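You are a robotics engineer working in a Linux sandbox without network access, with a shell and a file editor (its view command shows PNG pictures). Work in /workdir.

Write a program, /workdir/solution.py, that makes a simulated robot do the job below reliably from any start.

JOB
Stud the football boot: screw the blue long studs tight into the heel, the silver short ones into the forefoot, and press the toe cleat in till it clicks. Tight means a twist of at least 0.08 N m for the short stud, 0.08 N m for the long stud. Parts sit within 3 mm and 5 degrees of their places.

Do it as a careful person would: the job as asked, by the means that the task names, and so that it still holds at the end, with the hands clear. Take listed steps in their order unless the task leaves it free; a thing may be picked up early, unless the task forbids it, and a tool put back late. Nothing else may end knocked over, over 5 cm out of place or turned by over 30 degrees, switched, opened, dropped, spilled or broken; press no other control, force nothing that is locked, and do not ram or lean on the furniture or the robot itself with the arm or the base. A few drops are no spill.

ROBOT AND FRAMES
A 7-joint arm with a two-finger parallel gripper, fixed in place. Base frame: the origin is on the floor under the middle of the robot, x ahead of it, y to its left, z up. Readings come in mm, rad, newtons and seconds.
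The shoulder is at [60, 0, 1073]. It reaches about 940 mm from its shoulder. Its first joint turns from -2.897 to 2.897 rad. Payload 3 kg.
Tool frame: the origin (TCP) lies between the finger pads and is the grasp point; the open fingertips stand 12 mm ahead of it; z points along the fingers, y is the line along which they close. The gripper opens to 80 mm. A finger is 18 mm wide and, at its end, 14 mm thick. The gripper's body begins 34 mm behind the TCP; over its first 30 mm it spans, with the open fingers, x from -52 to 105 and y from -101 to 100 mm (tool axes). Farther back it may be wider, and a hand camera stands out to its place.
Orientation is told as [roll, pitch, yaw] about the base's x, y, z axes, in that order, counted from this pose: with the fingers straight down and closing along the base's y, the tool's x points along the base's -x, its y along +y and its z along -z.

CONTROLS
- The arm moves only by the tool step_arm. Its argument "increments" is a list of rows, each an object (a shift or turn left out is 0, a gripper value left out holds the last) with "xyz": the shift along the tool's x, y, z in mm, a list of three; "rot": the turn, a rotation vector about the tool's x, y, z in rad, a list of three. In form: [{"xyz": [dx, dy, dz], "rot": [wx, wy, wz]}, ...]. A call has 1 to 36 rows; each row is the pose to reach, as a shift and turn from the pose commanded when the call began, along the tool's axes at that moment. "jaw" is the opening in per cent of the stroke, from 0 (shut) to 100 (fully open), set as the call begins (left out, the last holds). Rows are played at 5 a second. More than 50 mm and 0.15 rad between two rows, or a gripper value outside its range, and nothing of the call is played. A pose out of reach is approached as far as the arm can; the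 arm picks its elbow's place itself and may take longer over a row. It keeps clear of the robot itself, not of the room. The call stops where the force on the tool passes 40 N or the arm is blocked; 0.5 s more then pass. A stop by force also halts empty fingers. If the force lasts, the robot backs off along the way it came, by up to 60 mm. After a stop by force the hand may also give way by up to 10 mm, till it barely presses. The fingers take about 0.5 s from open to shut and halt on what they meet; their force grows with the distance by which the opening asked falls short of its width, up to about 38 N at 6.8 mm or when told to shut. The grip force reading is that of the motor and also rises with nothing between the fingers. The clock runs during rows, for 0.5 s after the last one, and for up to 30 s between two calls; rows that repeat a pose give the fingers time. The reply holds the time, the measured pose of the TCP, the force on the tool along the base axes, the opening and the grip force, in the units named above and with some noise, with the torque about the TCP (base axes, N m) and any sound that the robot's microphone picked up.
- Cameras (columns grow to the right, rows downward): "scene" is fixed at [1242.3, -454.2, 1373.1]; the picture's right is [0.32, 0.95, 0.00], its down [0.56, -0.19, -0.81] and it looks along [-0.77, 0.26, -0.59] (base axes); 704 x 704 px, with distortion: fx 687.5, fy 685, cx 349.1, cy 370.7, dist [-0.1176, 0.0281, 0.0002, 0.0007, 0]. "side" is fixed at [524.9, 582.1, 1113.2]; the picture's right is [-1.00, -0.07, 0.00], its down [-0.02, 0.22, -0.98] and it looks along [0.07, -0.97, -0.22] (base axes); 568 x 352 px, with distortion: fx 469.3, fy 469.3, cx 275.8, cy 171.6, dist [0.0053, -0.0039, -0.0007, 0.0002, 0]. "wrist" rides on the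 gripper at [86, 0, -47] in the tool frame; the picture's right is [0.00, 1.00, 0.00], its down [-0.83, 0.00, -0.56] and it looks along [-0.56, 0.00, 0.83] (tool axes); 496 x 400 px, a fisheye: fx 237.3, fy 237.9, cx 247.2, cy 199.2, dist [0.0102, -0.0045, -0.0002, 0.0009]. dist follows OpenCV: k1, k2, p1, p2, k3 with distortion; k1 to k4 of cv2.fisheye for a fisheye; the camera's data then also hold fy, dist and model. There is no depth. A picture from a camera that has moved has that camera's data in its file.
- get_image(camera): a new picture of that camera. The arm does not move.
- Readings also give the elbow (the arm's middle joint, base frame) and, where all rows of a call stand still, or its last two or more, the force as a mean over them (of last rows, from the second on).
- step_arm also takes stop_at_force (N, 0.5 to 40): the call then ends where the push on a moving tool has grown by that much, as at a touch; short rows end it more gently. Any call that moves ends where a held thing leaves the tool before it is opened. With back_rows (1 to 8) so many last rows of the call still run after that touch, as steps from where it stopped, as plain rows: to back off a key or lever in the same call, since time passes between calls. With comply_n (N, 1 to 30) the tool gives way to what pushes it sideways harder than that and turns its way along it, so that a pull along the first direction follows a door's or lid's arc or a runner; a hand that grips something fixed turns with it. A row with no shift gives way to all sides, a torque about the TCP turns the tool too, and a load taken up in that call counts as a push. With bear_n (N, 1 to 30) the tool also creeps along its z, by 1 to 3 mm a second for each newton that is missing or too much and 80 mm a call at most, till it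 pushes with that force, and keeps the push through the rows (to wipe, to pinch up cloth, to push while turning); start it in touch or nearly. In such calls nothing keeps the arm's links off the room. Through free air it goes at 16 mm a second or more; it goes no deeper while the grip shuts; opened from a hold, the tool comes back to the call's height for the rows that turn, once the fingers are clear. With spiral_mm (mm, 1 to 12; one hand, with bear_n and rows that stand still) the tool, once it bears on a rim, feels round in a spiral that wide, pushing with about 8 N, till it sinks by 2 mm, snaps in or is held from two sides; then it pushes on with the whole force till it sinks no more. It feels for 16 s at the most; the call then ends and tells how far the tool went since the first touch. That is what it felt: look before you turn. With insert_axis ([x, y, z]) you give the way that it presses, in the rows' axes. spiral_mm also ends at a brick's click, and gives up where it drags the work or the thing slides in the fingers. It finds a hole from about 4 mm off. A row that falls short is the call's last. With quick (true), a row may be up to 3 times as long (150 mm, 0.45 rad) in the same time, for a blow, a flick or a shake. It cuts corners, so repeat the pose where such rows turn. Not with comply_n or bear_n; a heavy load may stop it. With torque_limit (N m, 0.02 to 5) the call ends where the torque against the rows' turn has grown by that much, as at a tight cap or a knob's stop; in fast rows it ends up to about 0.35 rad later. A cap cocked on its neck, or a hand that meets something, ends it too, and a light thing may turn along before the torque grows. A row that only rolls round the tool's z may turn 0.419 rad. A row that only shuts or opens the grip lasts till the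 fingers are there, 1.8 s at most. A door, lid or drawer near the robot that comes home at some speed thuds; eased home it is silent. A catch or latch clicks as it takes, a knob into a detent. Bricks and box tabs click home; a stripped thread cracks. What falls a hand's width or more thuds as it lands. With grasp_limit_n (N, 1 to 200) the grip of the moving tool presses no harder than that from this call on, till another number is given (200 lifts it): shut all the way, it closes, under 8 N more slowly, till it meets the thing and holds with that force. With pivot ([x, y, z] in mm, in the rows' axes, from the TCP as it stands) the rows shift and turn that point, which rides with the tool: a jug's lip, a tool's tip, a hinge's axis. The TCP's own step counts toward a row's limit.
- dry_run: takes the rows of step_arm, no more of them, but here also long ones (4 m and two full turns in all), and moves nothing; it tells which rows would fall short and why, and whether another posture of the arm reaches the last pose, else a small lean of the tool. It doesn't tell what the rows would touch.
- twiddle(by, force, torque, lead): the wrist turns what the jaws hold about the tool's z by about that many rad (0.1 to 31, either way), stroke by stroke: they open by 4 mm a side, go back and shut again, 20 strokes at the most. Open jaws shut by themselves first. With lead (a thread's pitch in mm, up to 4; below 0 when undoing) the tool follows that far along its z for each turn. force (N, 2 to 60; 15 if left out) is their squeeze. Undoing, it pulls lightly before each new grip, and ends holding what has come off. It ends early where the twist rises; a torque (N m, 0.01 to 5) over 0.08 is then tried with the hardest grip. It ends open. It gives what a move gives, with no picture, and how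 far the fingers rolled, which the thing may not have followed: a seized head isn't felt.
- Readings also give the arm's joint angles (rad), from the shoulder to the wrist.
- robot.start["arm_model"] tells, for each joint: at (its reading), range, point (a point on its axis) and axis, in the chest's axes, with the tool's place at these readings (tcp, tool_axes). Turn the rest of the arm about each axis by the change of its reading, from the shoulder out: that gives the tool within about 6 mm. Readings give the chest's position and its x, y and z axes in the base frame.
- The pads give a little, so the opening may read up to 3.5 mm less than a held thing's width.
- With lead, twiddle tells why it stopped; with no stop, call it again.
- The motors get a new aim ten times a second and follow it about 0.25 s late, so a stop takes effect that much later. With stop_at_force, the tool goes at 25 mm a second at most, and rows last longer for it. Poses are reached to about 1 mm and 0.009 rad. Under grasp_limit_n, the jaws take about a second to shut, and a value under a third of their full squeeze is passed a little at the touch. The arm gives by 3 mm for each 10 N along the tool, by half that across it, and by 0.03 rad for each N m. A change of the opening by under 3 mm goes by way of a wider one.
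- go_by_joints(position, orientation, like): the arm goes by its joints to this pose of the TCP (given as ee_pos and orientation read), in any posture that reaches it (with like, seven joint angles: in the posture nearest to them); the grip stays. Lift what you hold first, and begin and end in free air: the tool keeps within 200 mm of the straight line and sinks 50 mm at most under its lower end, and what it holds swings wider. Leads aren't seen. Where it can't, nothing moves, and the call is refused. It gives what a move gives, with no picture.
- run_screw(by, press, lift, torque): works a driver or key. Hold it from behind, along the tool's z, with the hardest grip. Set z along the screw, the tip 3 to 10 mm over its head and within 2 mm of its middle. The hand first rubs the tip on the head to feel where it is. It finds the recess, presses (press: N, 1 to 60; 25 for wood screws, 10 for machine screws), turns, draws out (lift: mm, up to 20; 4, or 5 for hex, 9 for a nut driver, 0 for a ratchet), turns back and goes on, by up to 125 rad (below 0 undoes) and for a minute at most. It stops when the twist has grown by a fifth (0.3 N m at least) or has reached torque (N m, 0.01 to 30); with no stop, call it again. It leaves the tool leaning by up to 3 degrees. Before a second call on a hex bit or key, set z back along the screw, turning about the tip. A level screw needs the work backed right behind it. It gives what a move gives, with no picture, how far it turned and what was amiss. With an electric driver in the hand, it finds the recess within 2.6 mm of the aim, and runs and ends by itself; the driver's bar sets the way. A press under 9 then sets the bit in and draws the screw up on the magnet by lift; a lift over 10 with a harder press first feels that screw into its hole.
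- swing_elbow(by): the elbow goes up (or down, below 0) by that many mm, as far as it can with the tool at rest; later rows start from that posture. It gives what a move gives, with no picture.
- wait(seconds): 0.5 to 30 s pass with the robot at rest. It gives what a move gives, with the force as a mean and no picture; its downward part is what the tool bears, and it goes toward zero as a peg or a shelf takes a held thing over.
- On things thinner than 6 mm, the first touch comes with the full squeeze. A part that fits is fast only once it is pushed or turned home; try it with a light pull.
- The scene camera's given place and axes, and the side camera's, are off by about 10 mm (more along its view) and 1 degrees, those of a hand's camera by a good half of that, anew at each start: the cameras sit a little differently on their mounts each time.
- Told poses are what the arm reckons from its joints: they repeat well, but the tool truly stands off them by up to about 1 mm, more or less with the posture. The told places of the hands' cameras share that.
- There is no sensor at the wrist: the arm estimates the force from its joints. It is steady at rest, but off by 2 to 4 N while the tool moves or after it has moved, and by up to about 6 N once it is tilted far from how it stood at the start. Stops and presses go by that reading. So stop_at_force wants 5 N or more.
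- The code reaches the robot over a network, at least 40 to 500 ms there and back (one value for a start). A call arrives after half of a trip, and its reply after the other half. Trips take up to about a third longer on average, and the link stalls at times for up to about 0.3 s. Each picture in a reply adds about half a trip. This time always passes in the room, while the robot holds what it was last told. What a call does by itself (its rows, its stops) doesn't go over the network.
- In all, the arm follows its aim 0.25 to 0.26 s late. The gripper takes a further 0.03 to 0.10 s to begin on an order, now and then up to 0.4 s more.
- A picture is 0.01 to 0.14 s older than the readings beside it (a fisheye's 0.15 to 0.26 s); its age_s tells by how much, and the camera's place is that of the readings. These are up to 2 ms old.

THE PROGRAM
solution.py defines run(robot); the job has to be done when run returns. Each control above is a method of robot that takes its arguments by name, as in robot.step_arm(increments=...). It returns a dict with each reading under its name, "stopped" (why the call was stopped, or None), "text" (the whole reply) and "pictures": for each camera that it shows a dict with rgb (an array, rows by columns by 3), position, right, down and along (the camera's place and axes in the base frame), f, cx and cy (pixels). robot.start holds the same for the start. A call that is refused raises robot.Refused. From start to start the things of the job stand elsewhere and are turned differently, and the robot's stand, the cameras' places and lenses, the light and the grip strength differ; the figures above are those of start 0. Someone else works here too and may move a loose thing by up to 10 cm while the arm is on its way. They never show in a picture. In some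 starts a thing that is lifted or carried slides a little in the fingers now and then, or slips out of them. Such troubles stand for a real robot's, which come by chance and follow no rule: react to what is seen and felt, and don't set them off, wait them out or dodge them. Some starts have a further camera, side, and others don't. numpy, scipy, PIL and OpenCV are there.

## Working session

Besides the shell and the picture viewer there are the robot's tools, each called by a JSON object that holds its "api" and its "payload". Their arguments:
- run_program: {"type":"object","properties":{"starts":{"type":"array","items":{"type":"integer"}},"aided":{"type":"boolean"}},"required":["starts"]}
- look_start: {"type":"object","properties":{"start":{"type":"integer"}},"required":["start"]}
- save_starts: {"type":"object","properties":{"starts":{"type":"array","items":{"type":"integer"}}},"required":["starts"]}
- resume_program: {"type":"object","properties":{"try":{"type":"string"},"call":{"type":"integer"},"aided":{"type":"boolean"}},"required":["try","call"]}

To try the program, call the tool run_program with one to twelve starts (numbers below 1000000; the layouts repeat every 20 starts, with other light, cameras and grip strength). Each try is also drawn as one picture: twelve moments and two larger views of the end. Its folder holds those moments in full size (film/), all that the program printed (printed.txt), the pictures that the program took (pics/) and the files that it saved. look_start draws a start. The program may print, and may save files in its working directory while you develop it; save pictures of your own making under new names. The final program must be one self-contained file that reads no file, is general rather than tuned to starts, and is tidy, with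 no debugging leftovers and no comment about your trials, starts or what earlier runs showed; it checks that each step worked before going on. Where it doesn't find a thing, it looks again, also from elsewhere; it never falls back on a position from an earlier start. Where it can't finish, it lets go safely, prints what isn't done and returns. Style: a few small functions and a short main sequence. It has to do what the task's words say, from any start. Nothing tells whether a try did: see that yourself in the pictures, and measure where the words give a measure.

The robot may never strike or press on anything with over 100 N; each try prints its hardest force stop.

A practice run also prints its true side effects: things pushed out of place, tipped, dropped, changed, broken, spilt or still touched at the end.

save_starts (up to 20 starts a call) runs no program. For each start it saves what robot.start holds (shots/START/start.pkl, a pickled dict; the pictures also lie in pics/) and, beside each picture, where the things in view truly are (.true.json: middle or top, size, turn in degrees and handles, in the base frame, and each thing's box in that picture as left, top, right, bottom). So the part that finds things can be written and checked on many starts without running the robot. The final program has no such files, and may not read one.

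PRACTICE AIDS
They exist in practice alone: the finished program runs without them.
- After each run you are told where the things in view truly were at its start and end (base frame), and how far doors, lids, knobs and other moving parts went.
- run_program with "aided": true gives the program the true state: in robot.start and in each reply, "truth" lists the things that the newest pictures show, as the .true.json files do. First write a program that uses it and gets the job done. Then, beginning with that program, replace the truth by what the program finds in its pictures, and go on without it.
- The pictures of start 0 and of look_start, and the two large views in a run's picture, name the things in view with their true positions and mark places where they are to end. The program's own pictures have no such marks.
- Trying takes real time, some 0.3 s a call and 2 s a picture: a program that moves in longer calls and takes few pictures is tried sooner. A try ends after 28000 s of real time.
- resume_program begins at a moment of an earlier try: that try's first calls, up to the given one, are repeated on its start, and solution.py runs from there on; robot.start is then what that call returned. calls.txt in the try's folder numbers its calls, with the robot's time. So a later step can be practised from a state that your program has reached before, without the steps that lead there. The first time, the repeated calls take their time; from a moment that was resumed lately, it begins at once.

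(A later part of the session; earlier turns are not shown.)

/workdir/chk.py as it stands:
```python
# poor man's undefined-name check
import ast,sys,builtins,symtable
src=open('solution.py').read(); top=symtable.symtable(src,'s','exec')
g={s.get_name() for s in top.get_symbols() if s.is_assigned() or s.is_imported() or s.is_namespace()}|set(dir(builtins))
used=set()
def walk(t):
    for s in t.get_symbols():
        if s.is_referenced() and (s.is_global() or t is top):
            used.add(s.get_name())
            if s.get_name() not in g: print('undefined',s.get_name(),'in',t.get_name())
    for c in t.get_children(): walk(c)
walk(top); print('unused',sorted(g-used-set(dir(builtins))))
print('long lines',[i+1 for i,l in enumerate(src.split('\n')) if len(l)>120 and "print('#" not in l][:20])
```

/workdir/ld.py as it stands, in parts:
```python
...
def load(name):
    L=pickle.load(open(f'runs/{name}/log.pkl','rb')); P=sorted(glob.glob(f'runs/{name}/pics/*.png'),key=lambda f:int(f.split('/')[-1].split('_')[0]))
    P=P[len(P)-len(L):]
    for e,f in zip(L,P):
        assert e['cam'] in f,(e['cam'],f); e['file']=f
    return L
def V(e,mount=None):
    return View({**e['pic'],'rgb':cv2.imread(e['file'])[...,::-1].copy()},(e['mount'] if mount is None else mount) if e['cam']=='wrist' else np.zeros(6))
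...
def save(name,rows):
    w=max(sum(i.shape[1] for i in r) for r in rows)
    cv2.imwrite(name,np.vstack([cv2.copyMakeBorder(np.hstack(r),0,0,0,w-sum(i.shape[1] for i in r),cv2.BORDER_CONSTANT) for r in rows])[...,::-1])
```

```bash
cd /workdir && for s in runs/037*; do echo $s; tac $s/dev.txt | grep -m1 -B8 -A4 "#seat 6" | tac | grep -E "#seat 6|#contact|#press|#grip|#width|#heard" | cut -c1-120; done; for s in runs/036*; do echo -n "$s: "; tail -24 $s/calls.txt | awk '{d=$2-p; p=$2; if(NR>1) printf "%s%.1f ", ($4=="get_image"?"I":""), d}'; echo; done; cat > z.py <<'E'
import json
from ld import *
rows=[[],[]]
for d,n in (('166','400'),('177','722'),('177','780')):
    f=glob.glob(f'runs/036_start{d}/pics/{n}_*.png')[0]; im=cv2.imread(f)[...,::-1]
    rows[0].append(cv2.resize(im[130:330,167:327],None,fx=3,fy=3,interpolation=cv2.INTER_CUBIC))
for d in ('166','177','161'):
    L=load(f'037_start{d}'); e=[e for e in L if e['who'].startswith('offer')][-1]; im=V(e).rgb
    rows[1].append(cv2.resize(im[130:330,167:327],None,fx=3,fy=3,interpolation=cv2.INTER_CUBIC))
save('v/a.png',rows)
E
python3 z.py
```

```text
runs/037_start161
2189s c554 #grip 0.3 margin 3.5 angles [-132.    0.   -0.] in hand [ 0. -0. 10.] open 21.9 release None
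2218s c560 #width 11.2 expected 11.9 force 32.2
2228s c566 #seat 6 [ 0. -1. -0.] 0.86 lean 0.0
2234s c568 #heard snap
2234s c568 #contact [-0.8 -0.8  6.2]
runs/037_start165
2082s c532 #grip 0.3 margin 3.5 angles [117.  -0.  -0.] in hand [ 0. -0. 10.] open 21.9 release None
2111s c540 #width 11.5 expected 11.9 force 20.8
2123s c547 #seat 6 [0.  0.2 0. ] 0.75 lean 0.0
2128s c549 #contact [-0.5 -0.2  3.1]
2131s c550 #heard snap
2131s c550 #press {'bear_n': 8, 'spiral_mm': 4} snap [274.8 518.9 878.7] stopped in row 7: it sank and bears again, or i
runs/037_start166
1670s c340 #grip 0.3 margin 3.5 angles [-90.   0.  -0.] in hand [ 0. -0. 10.] open 21.9 release None
1689s c345 #width 11.2 expected 11.9 force 36.7
1697s c351 #seat 6 [ 0.  -0.8  0. ] 0.85 lean 2.0
1703s c353 #contact [ 0.4 -0.1  5.4]
1705s c354 #heard snap
1705s c354 #press {'bear_n': 8, 'spiral_mm': 4} snap [107.9 802.2 878.2] stopped in row 6: it sank and bears again, or i
runs/037_start177
2335s c613 #grip 0.3 margin 3.5 angles [-147.    0.   -0.] in hand [ 0. -0. 10.] open 21.9 release None
2366s c619 #width 10.9 expected 11.9 force 41.1
2373s c624 #seat 6 [ 0.  -0.5  0. ] 0.95 lean 5.0
2378s c626 #contact [ 1.6 -0.7  4.3]
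2380s c627 #heard snap
2380s c627 #press {'bear_n': 8, 'spiral_mm': 4} snap [452.3 717.  878.9] stopped in row 6: it sank and bears again, or i
runs/037_start178
2031s c532 #grip 0.3 margin 3.5 angles [138.   0.  -0.] in hand [ 0. -0. 10.] open 21.9 release None
2048s c537 #width 11.2 expected 11.9 force 25.9
2053s c542 #seat 6 [ 0.  0. -0.] 1.13 lean 0.0
2058s c544 #contact [-0.  -0.3  5.5]
2060s c545 #heard snap
2060s c545 #press {'bear_n': 8, 'spiral_mm': 4} snap [527.9 508.3 878. ] stopped in row 6: it sank and bears again, or i
runs/036_start161: 16.8 1.0 2.0 2.2 1.3 1.2 5.4 1.0 1.0 I0.3 1.6 3.3 2.4 1.2 1.2 2.2 I0.3 5.4 1.4 I0.4 4.0 I0.3 1.9 
runs/036_start163: 0.9 1.6 2.3 0.9 1.0 1.1 5.1 1.1 1.0 I0.2 1.4 3.9 1.7 1.1 1.1 1.9 I0.3 5.2 1.3 I0.1 4.2 I0.2 1.6 
runs/036_start164: 0.8 1.2 2.2 1.0 0.8 5.0 1.6 1.0 0.8 I0.1 1.2 2.7 4.2 1.1 1.0 1.9 I0.1 5.1 1.2 I0.1 3.5 I0.1 1.6 
runs/036_start165: 4.7 1.0 1.4 2.2 0.9 1.1 1.0 5.2 3.4 0.9 I0.3 1.5 3.3 1.7 1.1 3.6 I0.3 3.9 I0.3 5.3 1.4 I0.2 2.0 
runs/036_start166: I0.4 8.2 2.6 I0.4 5.2 I0.4 5.6 I0.4 5.9 1.1 1.8 2.3 1.4 1.3 1.3 5.1 I0.4 4.1 I0.4 5.6 2.1 I0.5 2.1 
runs/036_start167: 12.1 0.8 1.3 2.0 1.4 1.0 5.1 1.6 0.8 I0.2 1.2 3.9 1.7 1.3 1.0 2.2 I0.1 5.1 1.3 I0.1 3.5 I0.1 1.6 
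runs/036_start170: 15.6 1.1 1.4 2.3 1.0 1.2 1.2 5.3 1.0 1.0 I0.4 1.6 3.9 1.6 1.3 4.4 I0.3 4.7 I0.3 5.5 1.5 I0.3 2.0 
runs/036_start171: 20.6 0.9 1.3 2.4 1.1 0.9 3.9 0.9 1.0 I0.2 2.8 3.6 2.3 1.4 1.1 4.0 I0.2 5.3 1.3 I0.1 2.8 I0.2 1.7 
runs/036_start176: 1.1 1.2 1.5 2.3 1.3 1.2 5.3 2.1 1.3 I0.3 1.7 4.0 1.9 1.7 1.4 2.1 I0.4 5.6 1.5 I0.5 3.9 I0.4 2.0 
runs/036_start177: 3.7 I0.4 5.4 1.4 I0.3 6.5 1.3 1.1 1.1 1.6 2.4 1.2 1.9 1.2 1.2 4.7 I0.3 4.0 I0.4 5.4 2.4 I0.3 1.8 
runs/036_start178: 1.3 0.9 1.5 2.3 0.9 1.0 0.9 3.5 0.9 I0.2 1.3 3.9 1.7 1.0 1.1 2.0 I0.2 5.1 1.3 I0.1 4.3 I0.2 1.7 
runs/036_start179: 1.5 2.3 1.2 1.3 1.2 5.3 1.2 1.1 1.1 I0.5 1.7 3.6 2.4 1.3 1.3 4.7 I0.4 4.2 I0.4 5.5 2.1 I0.4 2.2 
```

View /workdir/v/a.png

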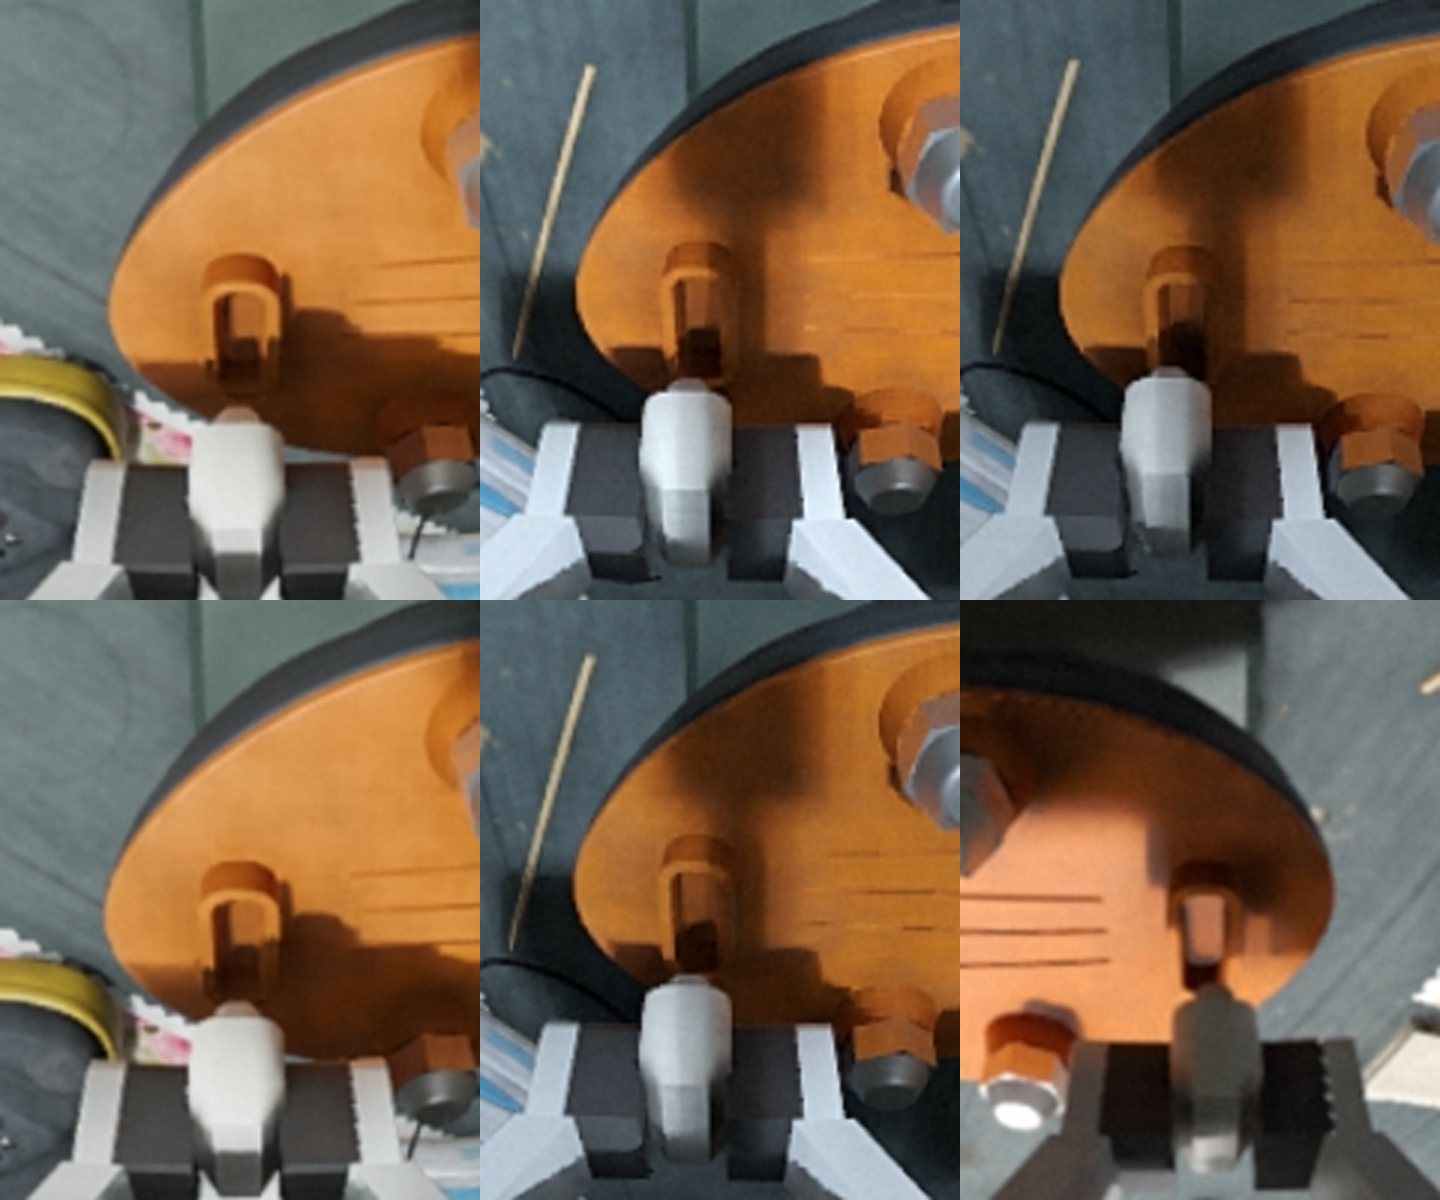

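```bash
cd /workdir && ls && diff -r src src_036 && echo same && wc -l solution.py solution_036.py && cat final.sh build.sh
```

```text
blocks.pkl
build.sh
c1.py
c2.py
cal.py
cal_028_start80.pkl
cal_028_start94.pkl
chk.py
ds.py
ed.py
eng.py
exp2.py
exp_base.py
final.sh
fix.pkl
head.py
insp.pkl
k2.py
kin.py
ld.py
lg.sh
lib.py
mont.py
moved.py
o.txt
o1.txt
o2.txt
par.sh
pics
runs
shots
solution.py
solution_036.py
src
src_028
src_034
src_036
srch.py
start0
t1.py
t10.py
t11.py
t12.py
t13.py
t14.py
t15.py
t16.py
t17.py
t2.py
t3.py
t4.py
t5.py
t6.py
t7.py
t8.py
t9.py
tr.py
v
vis.py
x_collect.py
x_dev.py
x_exp.py
x_res.py
z.py
same
  1220 solution.py
  1162 solution_036.py
  2382 total
#!/bin/bash
cd /workdir; cat src/[a-f]_*.py > lib.py; grep -v "print('#" lib.py > solution.py; python3 chk.py; python3 -c "import solution"; wc -l solution.py
#!/bin/bash
# usage: build.sh [extra files]; lines with print('#...') are dev-only
cd /workdir; cat src/[a-f]_*.py "$@" > solution.py; cp solution.py lib.py
```

```bash
cd /workdir && sed -n 1,420p solution_036.py
```

```text
"""Stud a football boot: long studs into the heel, short ones into the forefoot, then the toe cleat.

The boot's sockets serve to calibrate the wrist camera. Each part is then found by fitting its outline to close
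pictures, stood upright on the table if need be, felt into its seat, made fast, and checked by feel and by sight.
Lengths are in mm and angles in rad, in the robot's base frame unless a comment says otherwise.
"""
from collections import namedtuple
from contextlib import suppress
from functools import cached_property
from itertools import product

import cv2
import numpy as np
from scipy.optimize import least_squares
from scipy.spatial import ConvexHull
from scipy.spatial.transform import Rotation

rad = np.radians
UP = np.array([0., 0., 1.])
SHOULDER = np.array([60., 0., 1073.])
REACH = 712.  # from the shoulder to the wrist
TABLE = 720.
BLOCK_TOP = TABLE + 16
SOLE = TABLE + 145
BLOCK_HALVES, BOOT_HALVES = np.array([85, 45]), np.array([135, 65])
# The four forefoot sockets follow the two of the heel; the toe slot is last. The boot's x points to its toe.
SEATS = np.array([[-89.4, 26.5, 0], [-89.4, -26.5, 0], [18.7, 32.6, 0], [18.7, -34.8, 0],
                  [72.7, 37.2, 0], [72.7, -32.5, 0], [110.5, 5.6, 0]])
# Half the sole's outline; its face lies below the sockets' mouths.
TREAD = np.array([[-134, 8, -7], [-122, 27, -7], [-100, 38, -7], [-10, 37, -7], [50, 51, -7], [100, 45, -7],
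                  [122, 30, -7], [134, 12, -7]])
STEPS = ['long stud'] * 2 + ['short stud'] * 4 + ['toe cleat']
HOLES = np.array([[-60, -22, 0], [-20, -22, 0], [20, -22, 0], [60, -22, 0], [-60, 22, 0], [-20, 22, 0.]])
BLOCK_SLOT = np.array([45, 22, 0.])


class Trouble(Exception):
    """A step did not go as planned."""


class Lost(Exception):
    """There is no way to go on."""


# ---------------------------------------------------------------- geometry

class Pose(namedtuple('Pose', 'p R')):
    """A place and a rotation matrix."""

    def world(self, points):
        return np.asarray(points) @ self.R.T + self.p

    def local(self, points):
        return (np.asarray(points) - self.p) @ self.R

    def inside(self, pose):
        return Pose(self.local(pose.p), self.R.T @ pose.R)

    def carrying(self, pose):
        return Pose(self.world(pose.p), self.R @ pose.R)

    def shifted(self, by):
        return Pose(self.p + by, self.R)


def unit(v):
    return v / np.linalg.norm(v)


def turn(vector):
    return Rotation.from_rotvec(vector).as_matrix()


def wrap(angle, about=0., period=2 * np.pi):
    return about + (angle - about + period / 2) % period - period / 2


def bearing(v):
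    return np.arctan2(v[1], v[0])


def azimuth(p):
    return bearing(p[:2] - SHOULDER[:2])


def gap(a, b):
    """Horizontal distance."""
    return np.linalg.norm(a[..., :2] - b[..., :2], axis=-1)


def level(p, z):
    return np.array([p[0], p[1], z])


def beyond(pose, halves, points):
    """How far points are outside an oblong."""
    return (abs(pose.local(points))[..., :2] - halves).max(-1)


def grid(half_x, half_y, step):
    x, y = np.meshgrid(np.arange(-half_x, half_x + 1e-6, step), np.arange(-half_y, half_y + 1e-6, step))
    return np.dstack([x, y, 0 * x])


def tool(heading, pitch=0., side=0.):
    """Fingers down, the camera towards heading; a positive pitch lifts the camera's side."""
    return Rotation.from_euler('ZYX', [heading, -pitch, side + np.pi]).as_matrix()


def tool_angles(R):
    return np.array([bearing(R[:, 0]), np.arcsin(R[2, 0]), np.arctan2(-R[2, 1], -R[2, 2])])


def posture(pose):
    """Wrist, its hinge's axis, elbow and whether the joints allow it, with the elbow at its highest."""
    z = pose.R[:, 2]
    flange = pose.p - 207 * z
    out = unit(np.cross(np.cross(z, flange - SHOULDER), z))
    for _ in range(8):
        wrist = flange - 88 * out
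        span = np.linalg.norm(wrist - SHOULDER)
        along = (wrist - SHOULDER) / span
        lift = unit(UP - along[2] * along)
        bend = np.arccos(min((393 ** 2 + span ** 2 - 327 ** 2) / (2 * 393 * span), 1))
        forearm = along * np.cos(bend + .21) - lift * np.sin(bend + .21)
        ahead = unit(forearm - (forearm @ z) * z)
        out = unit(out + ahead * np.sign(ahead @ out))
    elbow = wrist - 393 * (along * np.cos(bend) - lift * np.sin(bend))
    hinge = np.arctan2(forearm @ out, forearm @ z)
    roll = wrap(azimuth(pose.p) + np.pi - bearing(pose.R[:, 0]), -.78)
    return wrist, np.cross(out, z), elbow, 290 < span < REACH and hinge > -.45 and -3.5 < roll < 1.9


def within_reach(pose):
    """The pose, drawn in towards the robot as far as need be."""
    while (excess := np.linalg.norm(posture(pose)[0] - SHOULDER) - REACH) > 0:
        pose = pose.shifted(-(excess + 1) * unit(level(pose.p - SHOULDER, 0)))
    return pose


# ---------------------------------------------------------------- the arm

class View:
    """A picture and its camera; mount corrects the told camera pose (shift and turn in its own axes)."""

    def __init__(self, picture, mount=np.zeros(6)):
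        self.picture, self.rgb = picture, picture['rgb']
        axes = Rotation.from_matrix(np.array([picture['right'], picture['down'], picture['along']]).T)
        self.told = Pose(np.array(picture['position'], float), axes.as_matrix())
        self.correct(mount)

    def correct(self, mount):
        self.camera = Pose(self.told.world(mount[:3]), self.told.R @ turn(mount[3:]))

    @cached_property
    def edges(self):
        return edge_field(self.rgb, .8, 2.5, .012)

    def project(self, points):
        pic, k, q = self.picture, self.picture['dist'], self.camera.local(points)
        r = np.hypot(q[..., 0], q[..., 1]) + 1e-9
        if pic['model'] == 'fisheye':
            t = np.arctan2(r, q[..., 2])
            scale = t * np.polyval([*k[3::-1], 1], t * t) / r
        else:
            depth = np.maximum(q[..., 2], 1)
            scale = np.polyval([k[1], k[0], 1], np.minimum((r / depth) ** 2, 1.5)) / depth
        return q[..., :2] * scale[..., None] * [pic['f'], pic['fy']] + [pic['cx'], pic['cy']]

    def sees(self, points):
        """Which points are in the picture and not behind the hand."""
        u, v = np.moveaxis(self.project(points), -1, 0)
        height, width = self.rgb.shape[:2]
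        inside = (u > 3) & (u < width - 4) & (v > 3) & (v < height - 4)
        if self.picture['model'] != 'fisheye':
            return inside
        u, v = u - self.picture['cx'], v - self.picture['cy']
        return inside & (np.hypot(u, v) < 250) & ((v < 50) | (abs(u) < 55) & (v < 135))

    def warp(self, points, image=None):
        return cv2.remap(self.rgb if image is None else image, self.project(points).astype(np.float32),
                         None, cv2.INTER_CUBIC, borderMode=cv2.BORDER_REPLICATE)


class Arm:
    def __init__(self, robot):
        self.robot, self.state, self.mount, self.clicked = robot, robot.start, np.zeros(6), False
        self.first_view, self.first_pose = View(robot.start['pictures']['wrist']), self.pose

    @property
    def pose(self):
        R = Rotation.from_euler('xyz', self.state['orientation']).as_matrix() @ np.diag([-1, 1, -1])
        return Pose(np.array(self.state['ee_pos'], float), R)

    @property
    def width(self):
        return self.state['gripper_width']

    @property
    def roll(self):
        """How far the camera's side is turned from pointing away from the robot."""
        return np.pi - self.state['joint angles'][6]

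    def call(self, control, **args):
        try:
            self.state = getattr(self.robot, control)(**args)
        except self.robot.Refused as refusal:
            raise Trouble(f'the robot refused a move ({refusal})') from refusal
        for sound in (self.state.get('heard') or '').split(', '):
            self.clicked = {'snap': True, 'pop': False}.get(sound, self.clicked)
        return self.state

    def look(self, camera='wrist'):
        picture = self.robot.get_image(camera=camera)['pictures'][camera]
        return View(picture, self.mount) if camera == 'wrist' else View(picture)

    def would_see(self, pose, points):
        """Whether the wrist camera would show all these points with the hand at that pose."""
        return self.first_view.sees(self.first_pose.world(pose.local(points))).all()

    def path(self, *goals, step=30.):
        """Poses on arcs about the robot through the goals, turning the way that the last joint allows."""
        stops, poses, roll = [], [], self.roll
        for pose in (self.pose, *goals):
            heading, pitch, side = tool_angles(pose.R)
            way = azimuth(pose.p)
            near = not stops or abs(wrap(heading - way - roll)) < .3
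            roll = wrap(heading - way, roll if near else rad(225))
            stops.append(np.array([gap(pose.p, SHOULDER), way, pose.p[2], roll, pitch, side]))
        for start, end in zip(stops, stops[1:]):
            change = end - start
            length = np.linalg.norm(change[:3] * [1, max(start[0], end[0]), 1])
            count = int(max(length / step, abs(change[[1, 3, 4, 5]]).sum() / .13)) + 1
            poses += [Pose(np.array([SHOULDER[0] + r * np.cos(a), r * np.sin(a), z]), tool(a + roll, pitch, side))
                      for r, a, z, roll, pitch, side in np.linspace(start, end, count + 1)[1:]]
        return poses

    def follow(self, poses, **args):
        """Plays the poses; tells whether the hand was stopped on the way."""
        for first in range(0, len(poses), 22):
            now, leg = self.pose, poses[first:first + 22]
            rows = [dict(xyz=list(now.local(p)), rot=list(Rotation.from_matrix(now.R.T @ R).as_rotvec()))
                    for p, R in leg]
            if self.call('step_arm', increments=rows, **args)['stopped']:
                return True
            if self.miss(leg[-1]) > 12:
                raise Trouble('the arm did not get where it was sent')
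        return False

    def miss(self, goal):
        turned = Rotation.from_matrix(goal.R.T @ self.pose.R).magnitude()
        return max(np.linalg.norm(goal.p - self.pose.p), 70 * turned)

    def glide(self, poses, **args):
        if self.follow(poses, **args):
            raise Trouble('the hand met something or lost what it held')

    def move(self, goal, **args):
        self.glide([within_reach(pose) for pose in self.path(goal)[:-1]] + [goal], **args)

    def settle(self, goal):
        self.move(goal)
        if self.miss(goal) > .7:
            self.move(goal)

    def rise(self, by):
        self.move(within_reach(self.pose.shifted(by * UP)))

    def straighten(self):
        """Goes, high over the table, to a posture from which the arm moves freely: elbow up and fingers down."""
        self.rise(max(TABLE + 315 - self.pose.p[2], 0))
        way = float(np.clip(azimuth(self.pose.p), -1.6, 1.6))
        goal = Pose(SHOULDER + turn(way * UP) @ [580, 0, 0], tool(way + np.pi))
        with suppress(Trouble):
            self.call('go_by_joints', position=list(goal.p), orientation=[0, 0, way], like=[way, .2, 0, 1.9, 0, 1.2, 0])
        self.move(goal)
        self.call('swing_elbow', by=200)

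    def clear(self):
        """Rises above everything on the table."""
        if self.pose.R[2, 2] > -.95 or self.state['elbow'][2] < posture(self.pose)[2][2] - 50:
            self.straighten()
        elif self.pose.p[2] < TABLE + 240:
            self.rise(TABLE + 250 - self.pose.p[2])

    def touch(self, goal, step=1.):
        """Goes towards the goal till the hand meets something; tells whether it did."""
        return self.follow(self.path(goal, step=step), stop_at_force=5)

    def jaws(self, opening):
        self.call('step_arm', increments=[{}], jaw=min(opening / .8, 100))


# ---------------------------------------------------------------- finding the boot and the block

SOCKET = [(0, 0, r, r, r) for r in (3.7, 5.3)]
SLOT = [(0, 0, 3.8, 11.75, 2.8), (0, 0, 6, 14, 5)]
Oblong = namedtuple('Oblong', 'top halves colour outline')
BLOCK = Oblong(BLOCK_TOP, BLOCK_HALVES, (1, .3, -.6), [(0, 0, 85, 45, 0)] + [(x, y, *[3.25] * 3) for x, y, _ in HOLES])
BOOT = Oblong(SOLE, (125, 42), (1, 0, -1), [(x, y, r, r, r) for x, y, _ in SEATS[:6] for r in (3.7, 5.3, 9)]
              + [(*SEATS[6, :2], *sizes) for _, _, *sizes in SLOT])


def edge_field(image, blur, spread, noise):
    """Edge strength, evened out for contrast, times the cosine and sine of twice its normal's angle."""
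    light = cv2.GaussianBlur(np.log(image.astype(np.float32) + 20), (0, 0), blur)
    gx, gy = cv2.Sobel(light, -1, 1, 0) / 8, cv2.Sobel(light, -1, 0, 1) / 8
    xx, yy, xy = (gx * gx).mean(2), (gy * gy).mean(2), (gx * gy).mean(2)
    return np.dstack([xx - yy, 2 * xy]) / (cv2.GaussianBlur(xx + yy, (0, 0), spread) + noise ** 2)[..., None]


def plane_edges(view, points, step):
    return edge_field(view.warp(points), .5 / step, 1.5 / step, .015 * step) * view.sees(points)[..., None]


def outline_fit(edges, outline, step, angle=0.):
    """How well rounded rectangles (x, y, half sizes, radius) fit the edges, at each point of a plane."""
    size = np.ceil(max(np.hypot(x, y) + max(halves) for x, y, *halves in outline)) + 4
    points, kernel = (grid(size, size, step) @ turn(angle * UP))[..., :2], 0
    for x, y, half_x, half_y, radius in outline:
        q = abs(points - [x, y]) - [half_x - radius, half_y - radius]
        distance = np.linalg.norm(np.maximum(q, 0), axis=2) + np.minimum(q.max(2), 0) - radius
        kernel = kernel + np.exp(-(distance / step / .9) ** 2 + 2j * np.arctan2(*np.gradient(distance)))
    kernel /= abs(kernel).sum()
    return cv2.filter2D(edges[..., 0], -1, kernel.real) + cv2.filter2D(edges[..., 1], -1, kernel.imag)


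def summit(score, points, near, radius):
    """The best scoring point within a radius, between the pixels, and its score."""
    allowed = np.where(gap(points, near) < radius, score, -9)[1:-1, 1:-1]
    i, j = np.add(np.unravel_index(allowed.argmax(), allowed.shape), 1)
    di, dj = (np.clip((a - c) / min(2 * (a + c) - 4 * b, -1e-6), -1, 1)
              for a, b, c in (score[i - 1:i + 2, j], score[i, j - 1:j + 2]))
    p = points[i, j]
    return p + di * (points[i + 1, j] - p) + dj * (points[i, j + 1] - p), score[i, j]


def find_patch(view, oblong, away):
    """The oblong within reach that stands out most in its colour, and how clearly it does."""
    points = grid(550, 900, 5) + [350, 0, oblong.top]
    seen = view.sees(points)
    value = view.warp(points) @ np.float32(oblong.colour)
    value[~seen] = np.median(value[seen])
    seen &= (gap(points, SHOULDER) < 900) & (away is None or gap(points, away) > 190)
    found = []
    for angle in rad(np.arange(0, 180, 6)):
        outside = beyond(Pose(0, turn(angle * UP)), oblong.halves, grid(160, 160, 5))
        (inner, inner2), (outer, outer2) = ([cv2.filter2D(value ** n, -1, zone / zone.sum()) for n in (1, 2)]
                                            for zone in (outside < -4, abs(outside - 19) < 11))
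        score = seen * (inner - outer) / (np.sqrt(abs(inner2 - inner ** 2 + outer2 - outer ** 2)) + 15)
        found.append((Pose(points.reshape(-1, 3)[score.argmax()], turn(angle * UP)), score.max()))
    return max(found, key=lambda f: f[1])


def over(point, roll, ahead, z):
    """A hand pose for looking at a point that lies ahead of the fingers on the camera's side."""
    R = tool(azimuth(point) + np.pi + rad(roll))
    return within_reach(Pose(level(point - ahead * R[:, 0], z), R))


def search_patch(arm, oblong, away=None):
    """Finds an oblong from above: where the scene camera shows it, else anywhere round the robot."""
    arm.clear()
    scenes = arm.look('scene'), View(arm.robot.start['pictures']['scene'])  # the arm may hide it in one of them
    guesses = sorted((find_patch(view, oblong, away) for view in scenes), key=lambda guess: -guess[1])
    around = [SHOULDER + turn(angle * UP) @ [620, 0, 0] for angle in np.linspace(-1.6, 1.6, 7)]
    for place in [pose.p for pose, _ in guesses] + sorted(around, key=lambda place: gap(place, arm.pose.p)):
        for _ in range(2):
            arm.move(over(place, 0, -30, TABLE + 340), jaw=100)
            arm.call('swing_elbow', by=200)
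            pose, score = find_patch(arm.look(), oblong, away)
            if score > 1.3:
                return pose
            if score < 1:
                break
            place = pose.p
    raise Trouble('the boot or the stud block is not to be seen')


def spot_sockets(view, boot, wide):
    """Where the sockets are in a picture, as (number, pixel, score); wide allows for a raw camera pose."""
    plane = grid(160, 90, .5)
    score = outline_fit(plane_edges(view, boot.world(plane), .5), SOCKET, .5)
    guess = SEATS[:6]
    if wide:
        near, tries = cv2.dilate(score, np.ones((9, 9))), []
        for scale, angle in product(np.arange(.84, 1.19, .03), rad(np.arange(-9, 10, 3))):
            spots = scale * SEATS[:6] @ turn(angle * UP)
            total = sum(near[i - 56:i + 57, j - 56:j + 57] for j, i, _ in np.int32(2 * (spots + [160, 90, 0])))
            tries.append((total.max(), spots + grid(28, 28, .5).reshape(-1, 3)[total.argmax()]))
        guess = max(tries, key=lambda t: t[0])[1]
    peaks = [summit(score, plane, spot, 3.5) for spot in guess]
    return [(k, view.project(boot.world(p)), s) for k, (p, s) in enumerate(peaks) if s > .35]


def adjust(views, boot):
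    """Fits the wrist camera's mount, and the pose of the boot on its stand, to the sockets seen in several views."""
    def placed(x):
        R = turn(x[8:]) @ boot.R
        return Pose(level(x[6:8], SOLE + (np.hypot(R[2, :2], .001) - .001) @ [115, 55]), R)

    def misfit(x):
        errors = [x[8:10]]
        for view, spots in zip(views, seen):
            view.correct(x[:6])
            pixels = view.project(placed(x).world(SEATS))
            errors += [pixels[k] - pixel for k, pixel, _ in spots]
        return np.concatenate(errors)

    x = np.r_[np.zeros(6), boot.p[:2], 0, 0, 0]
    for wide in (True, False, False, False):
        seen = [spot_sockets(view, placed(x), wide) for view in views]
        x = least_squares(misfit, x, loss='soft_l1', f_scale=3 if wide else .5, x_scale='jac').x
        errors = misfit(x)
    if len(errors) < 50 or np.median(abs(errors)) > .8:
        raise Trouble('the sockets are not to be made out')
    return x[:6], placed(x)


def calibrate(arm):
```

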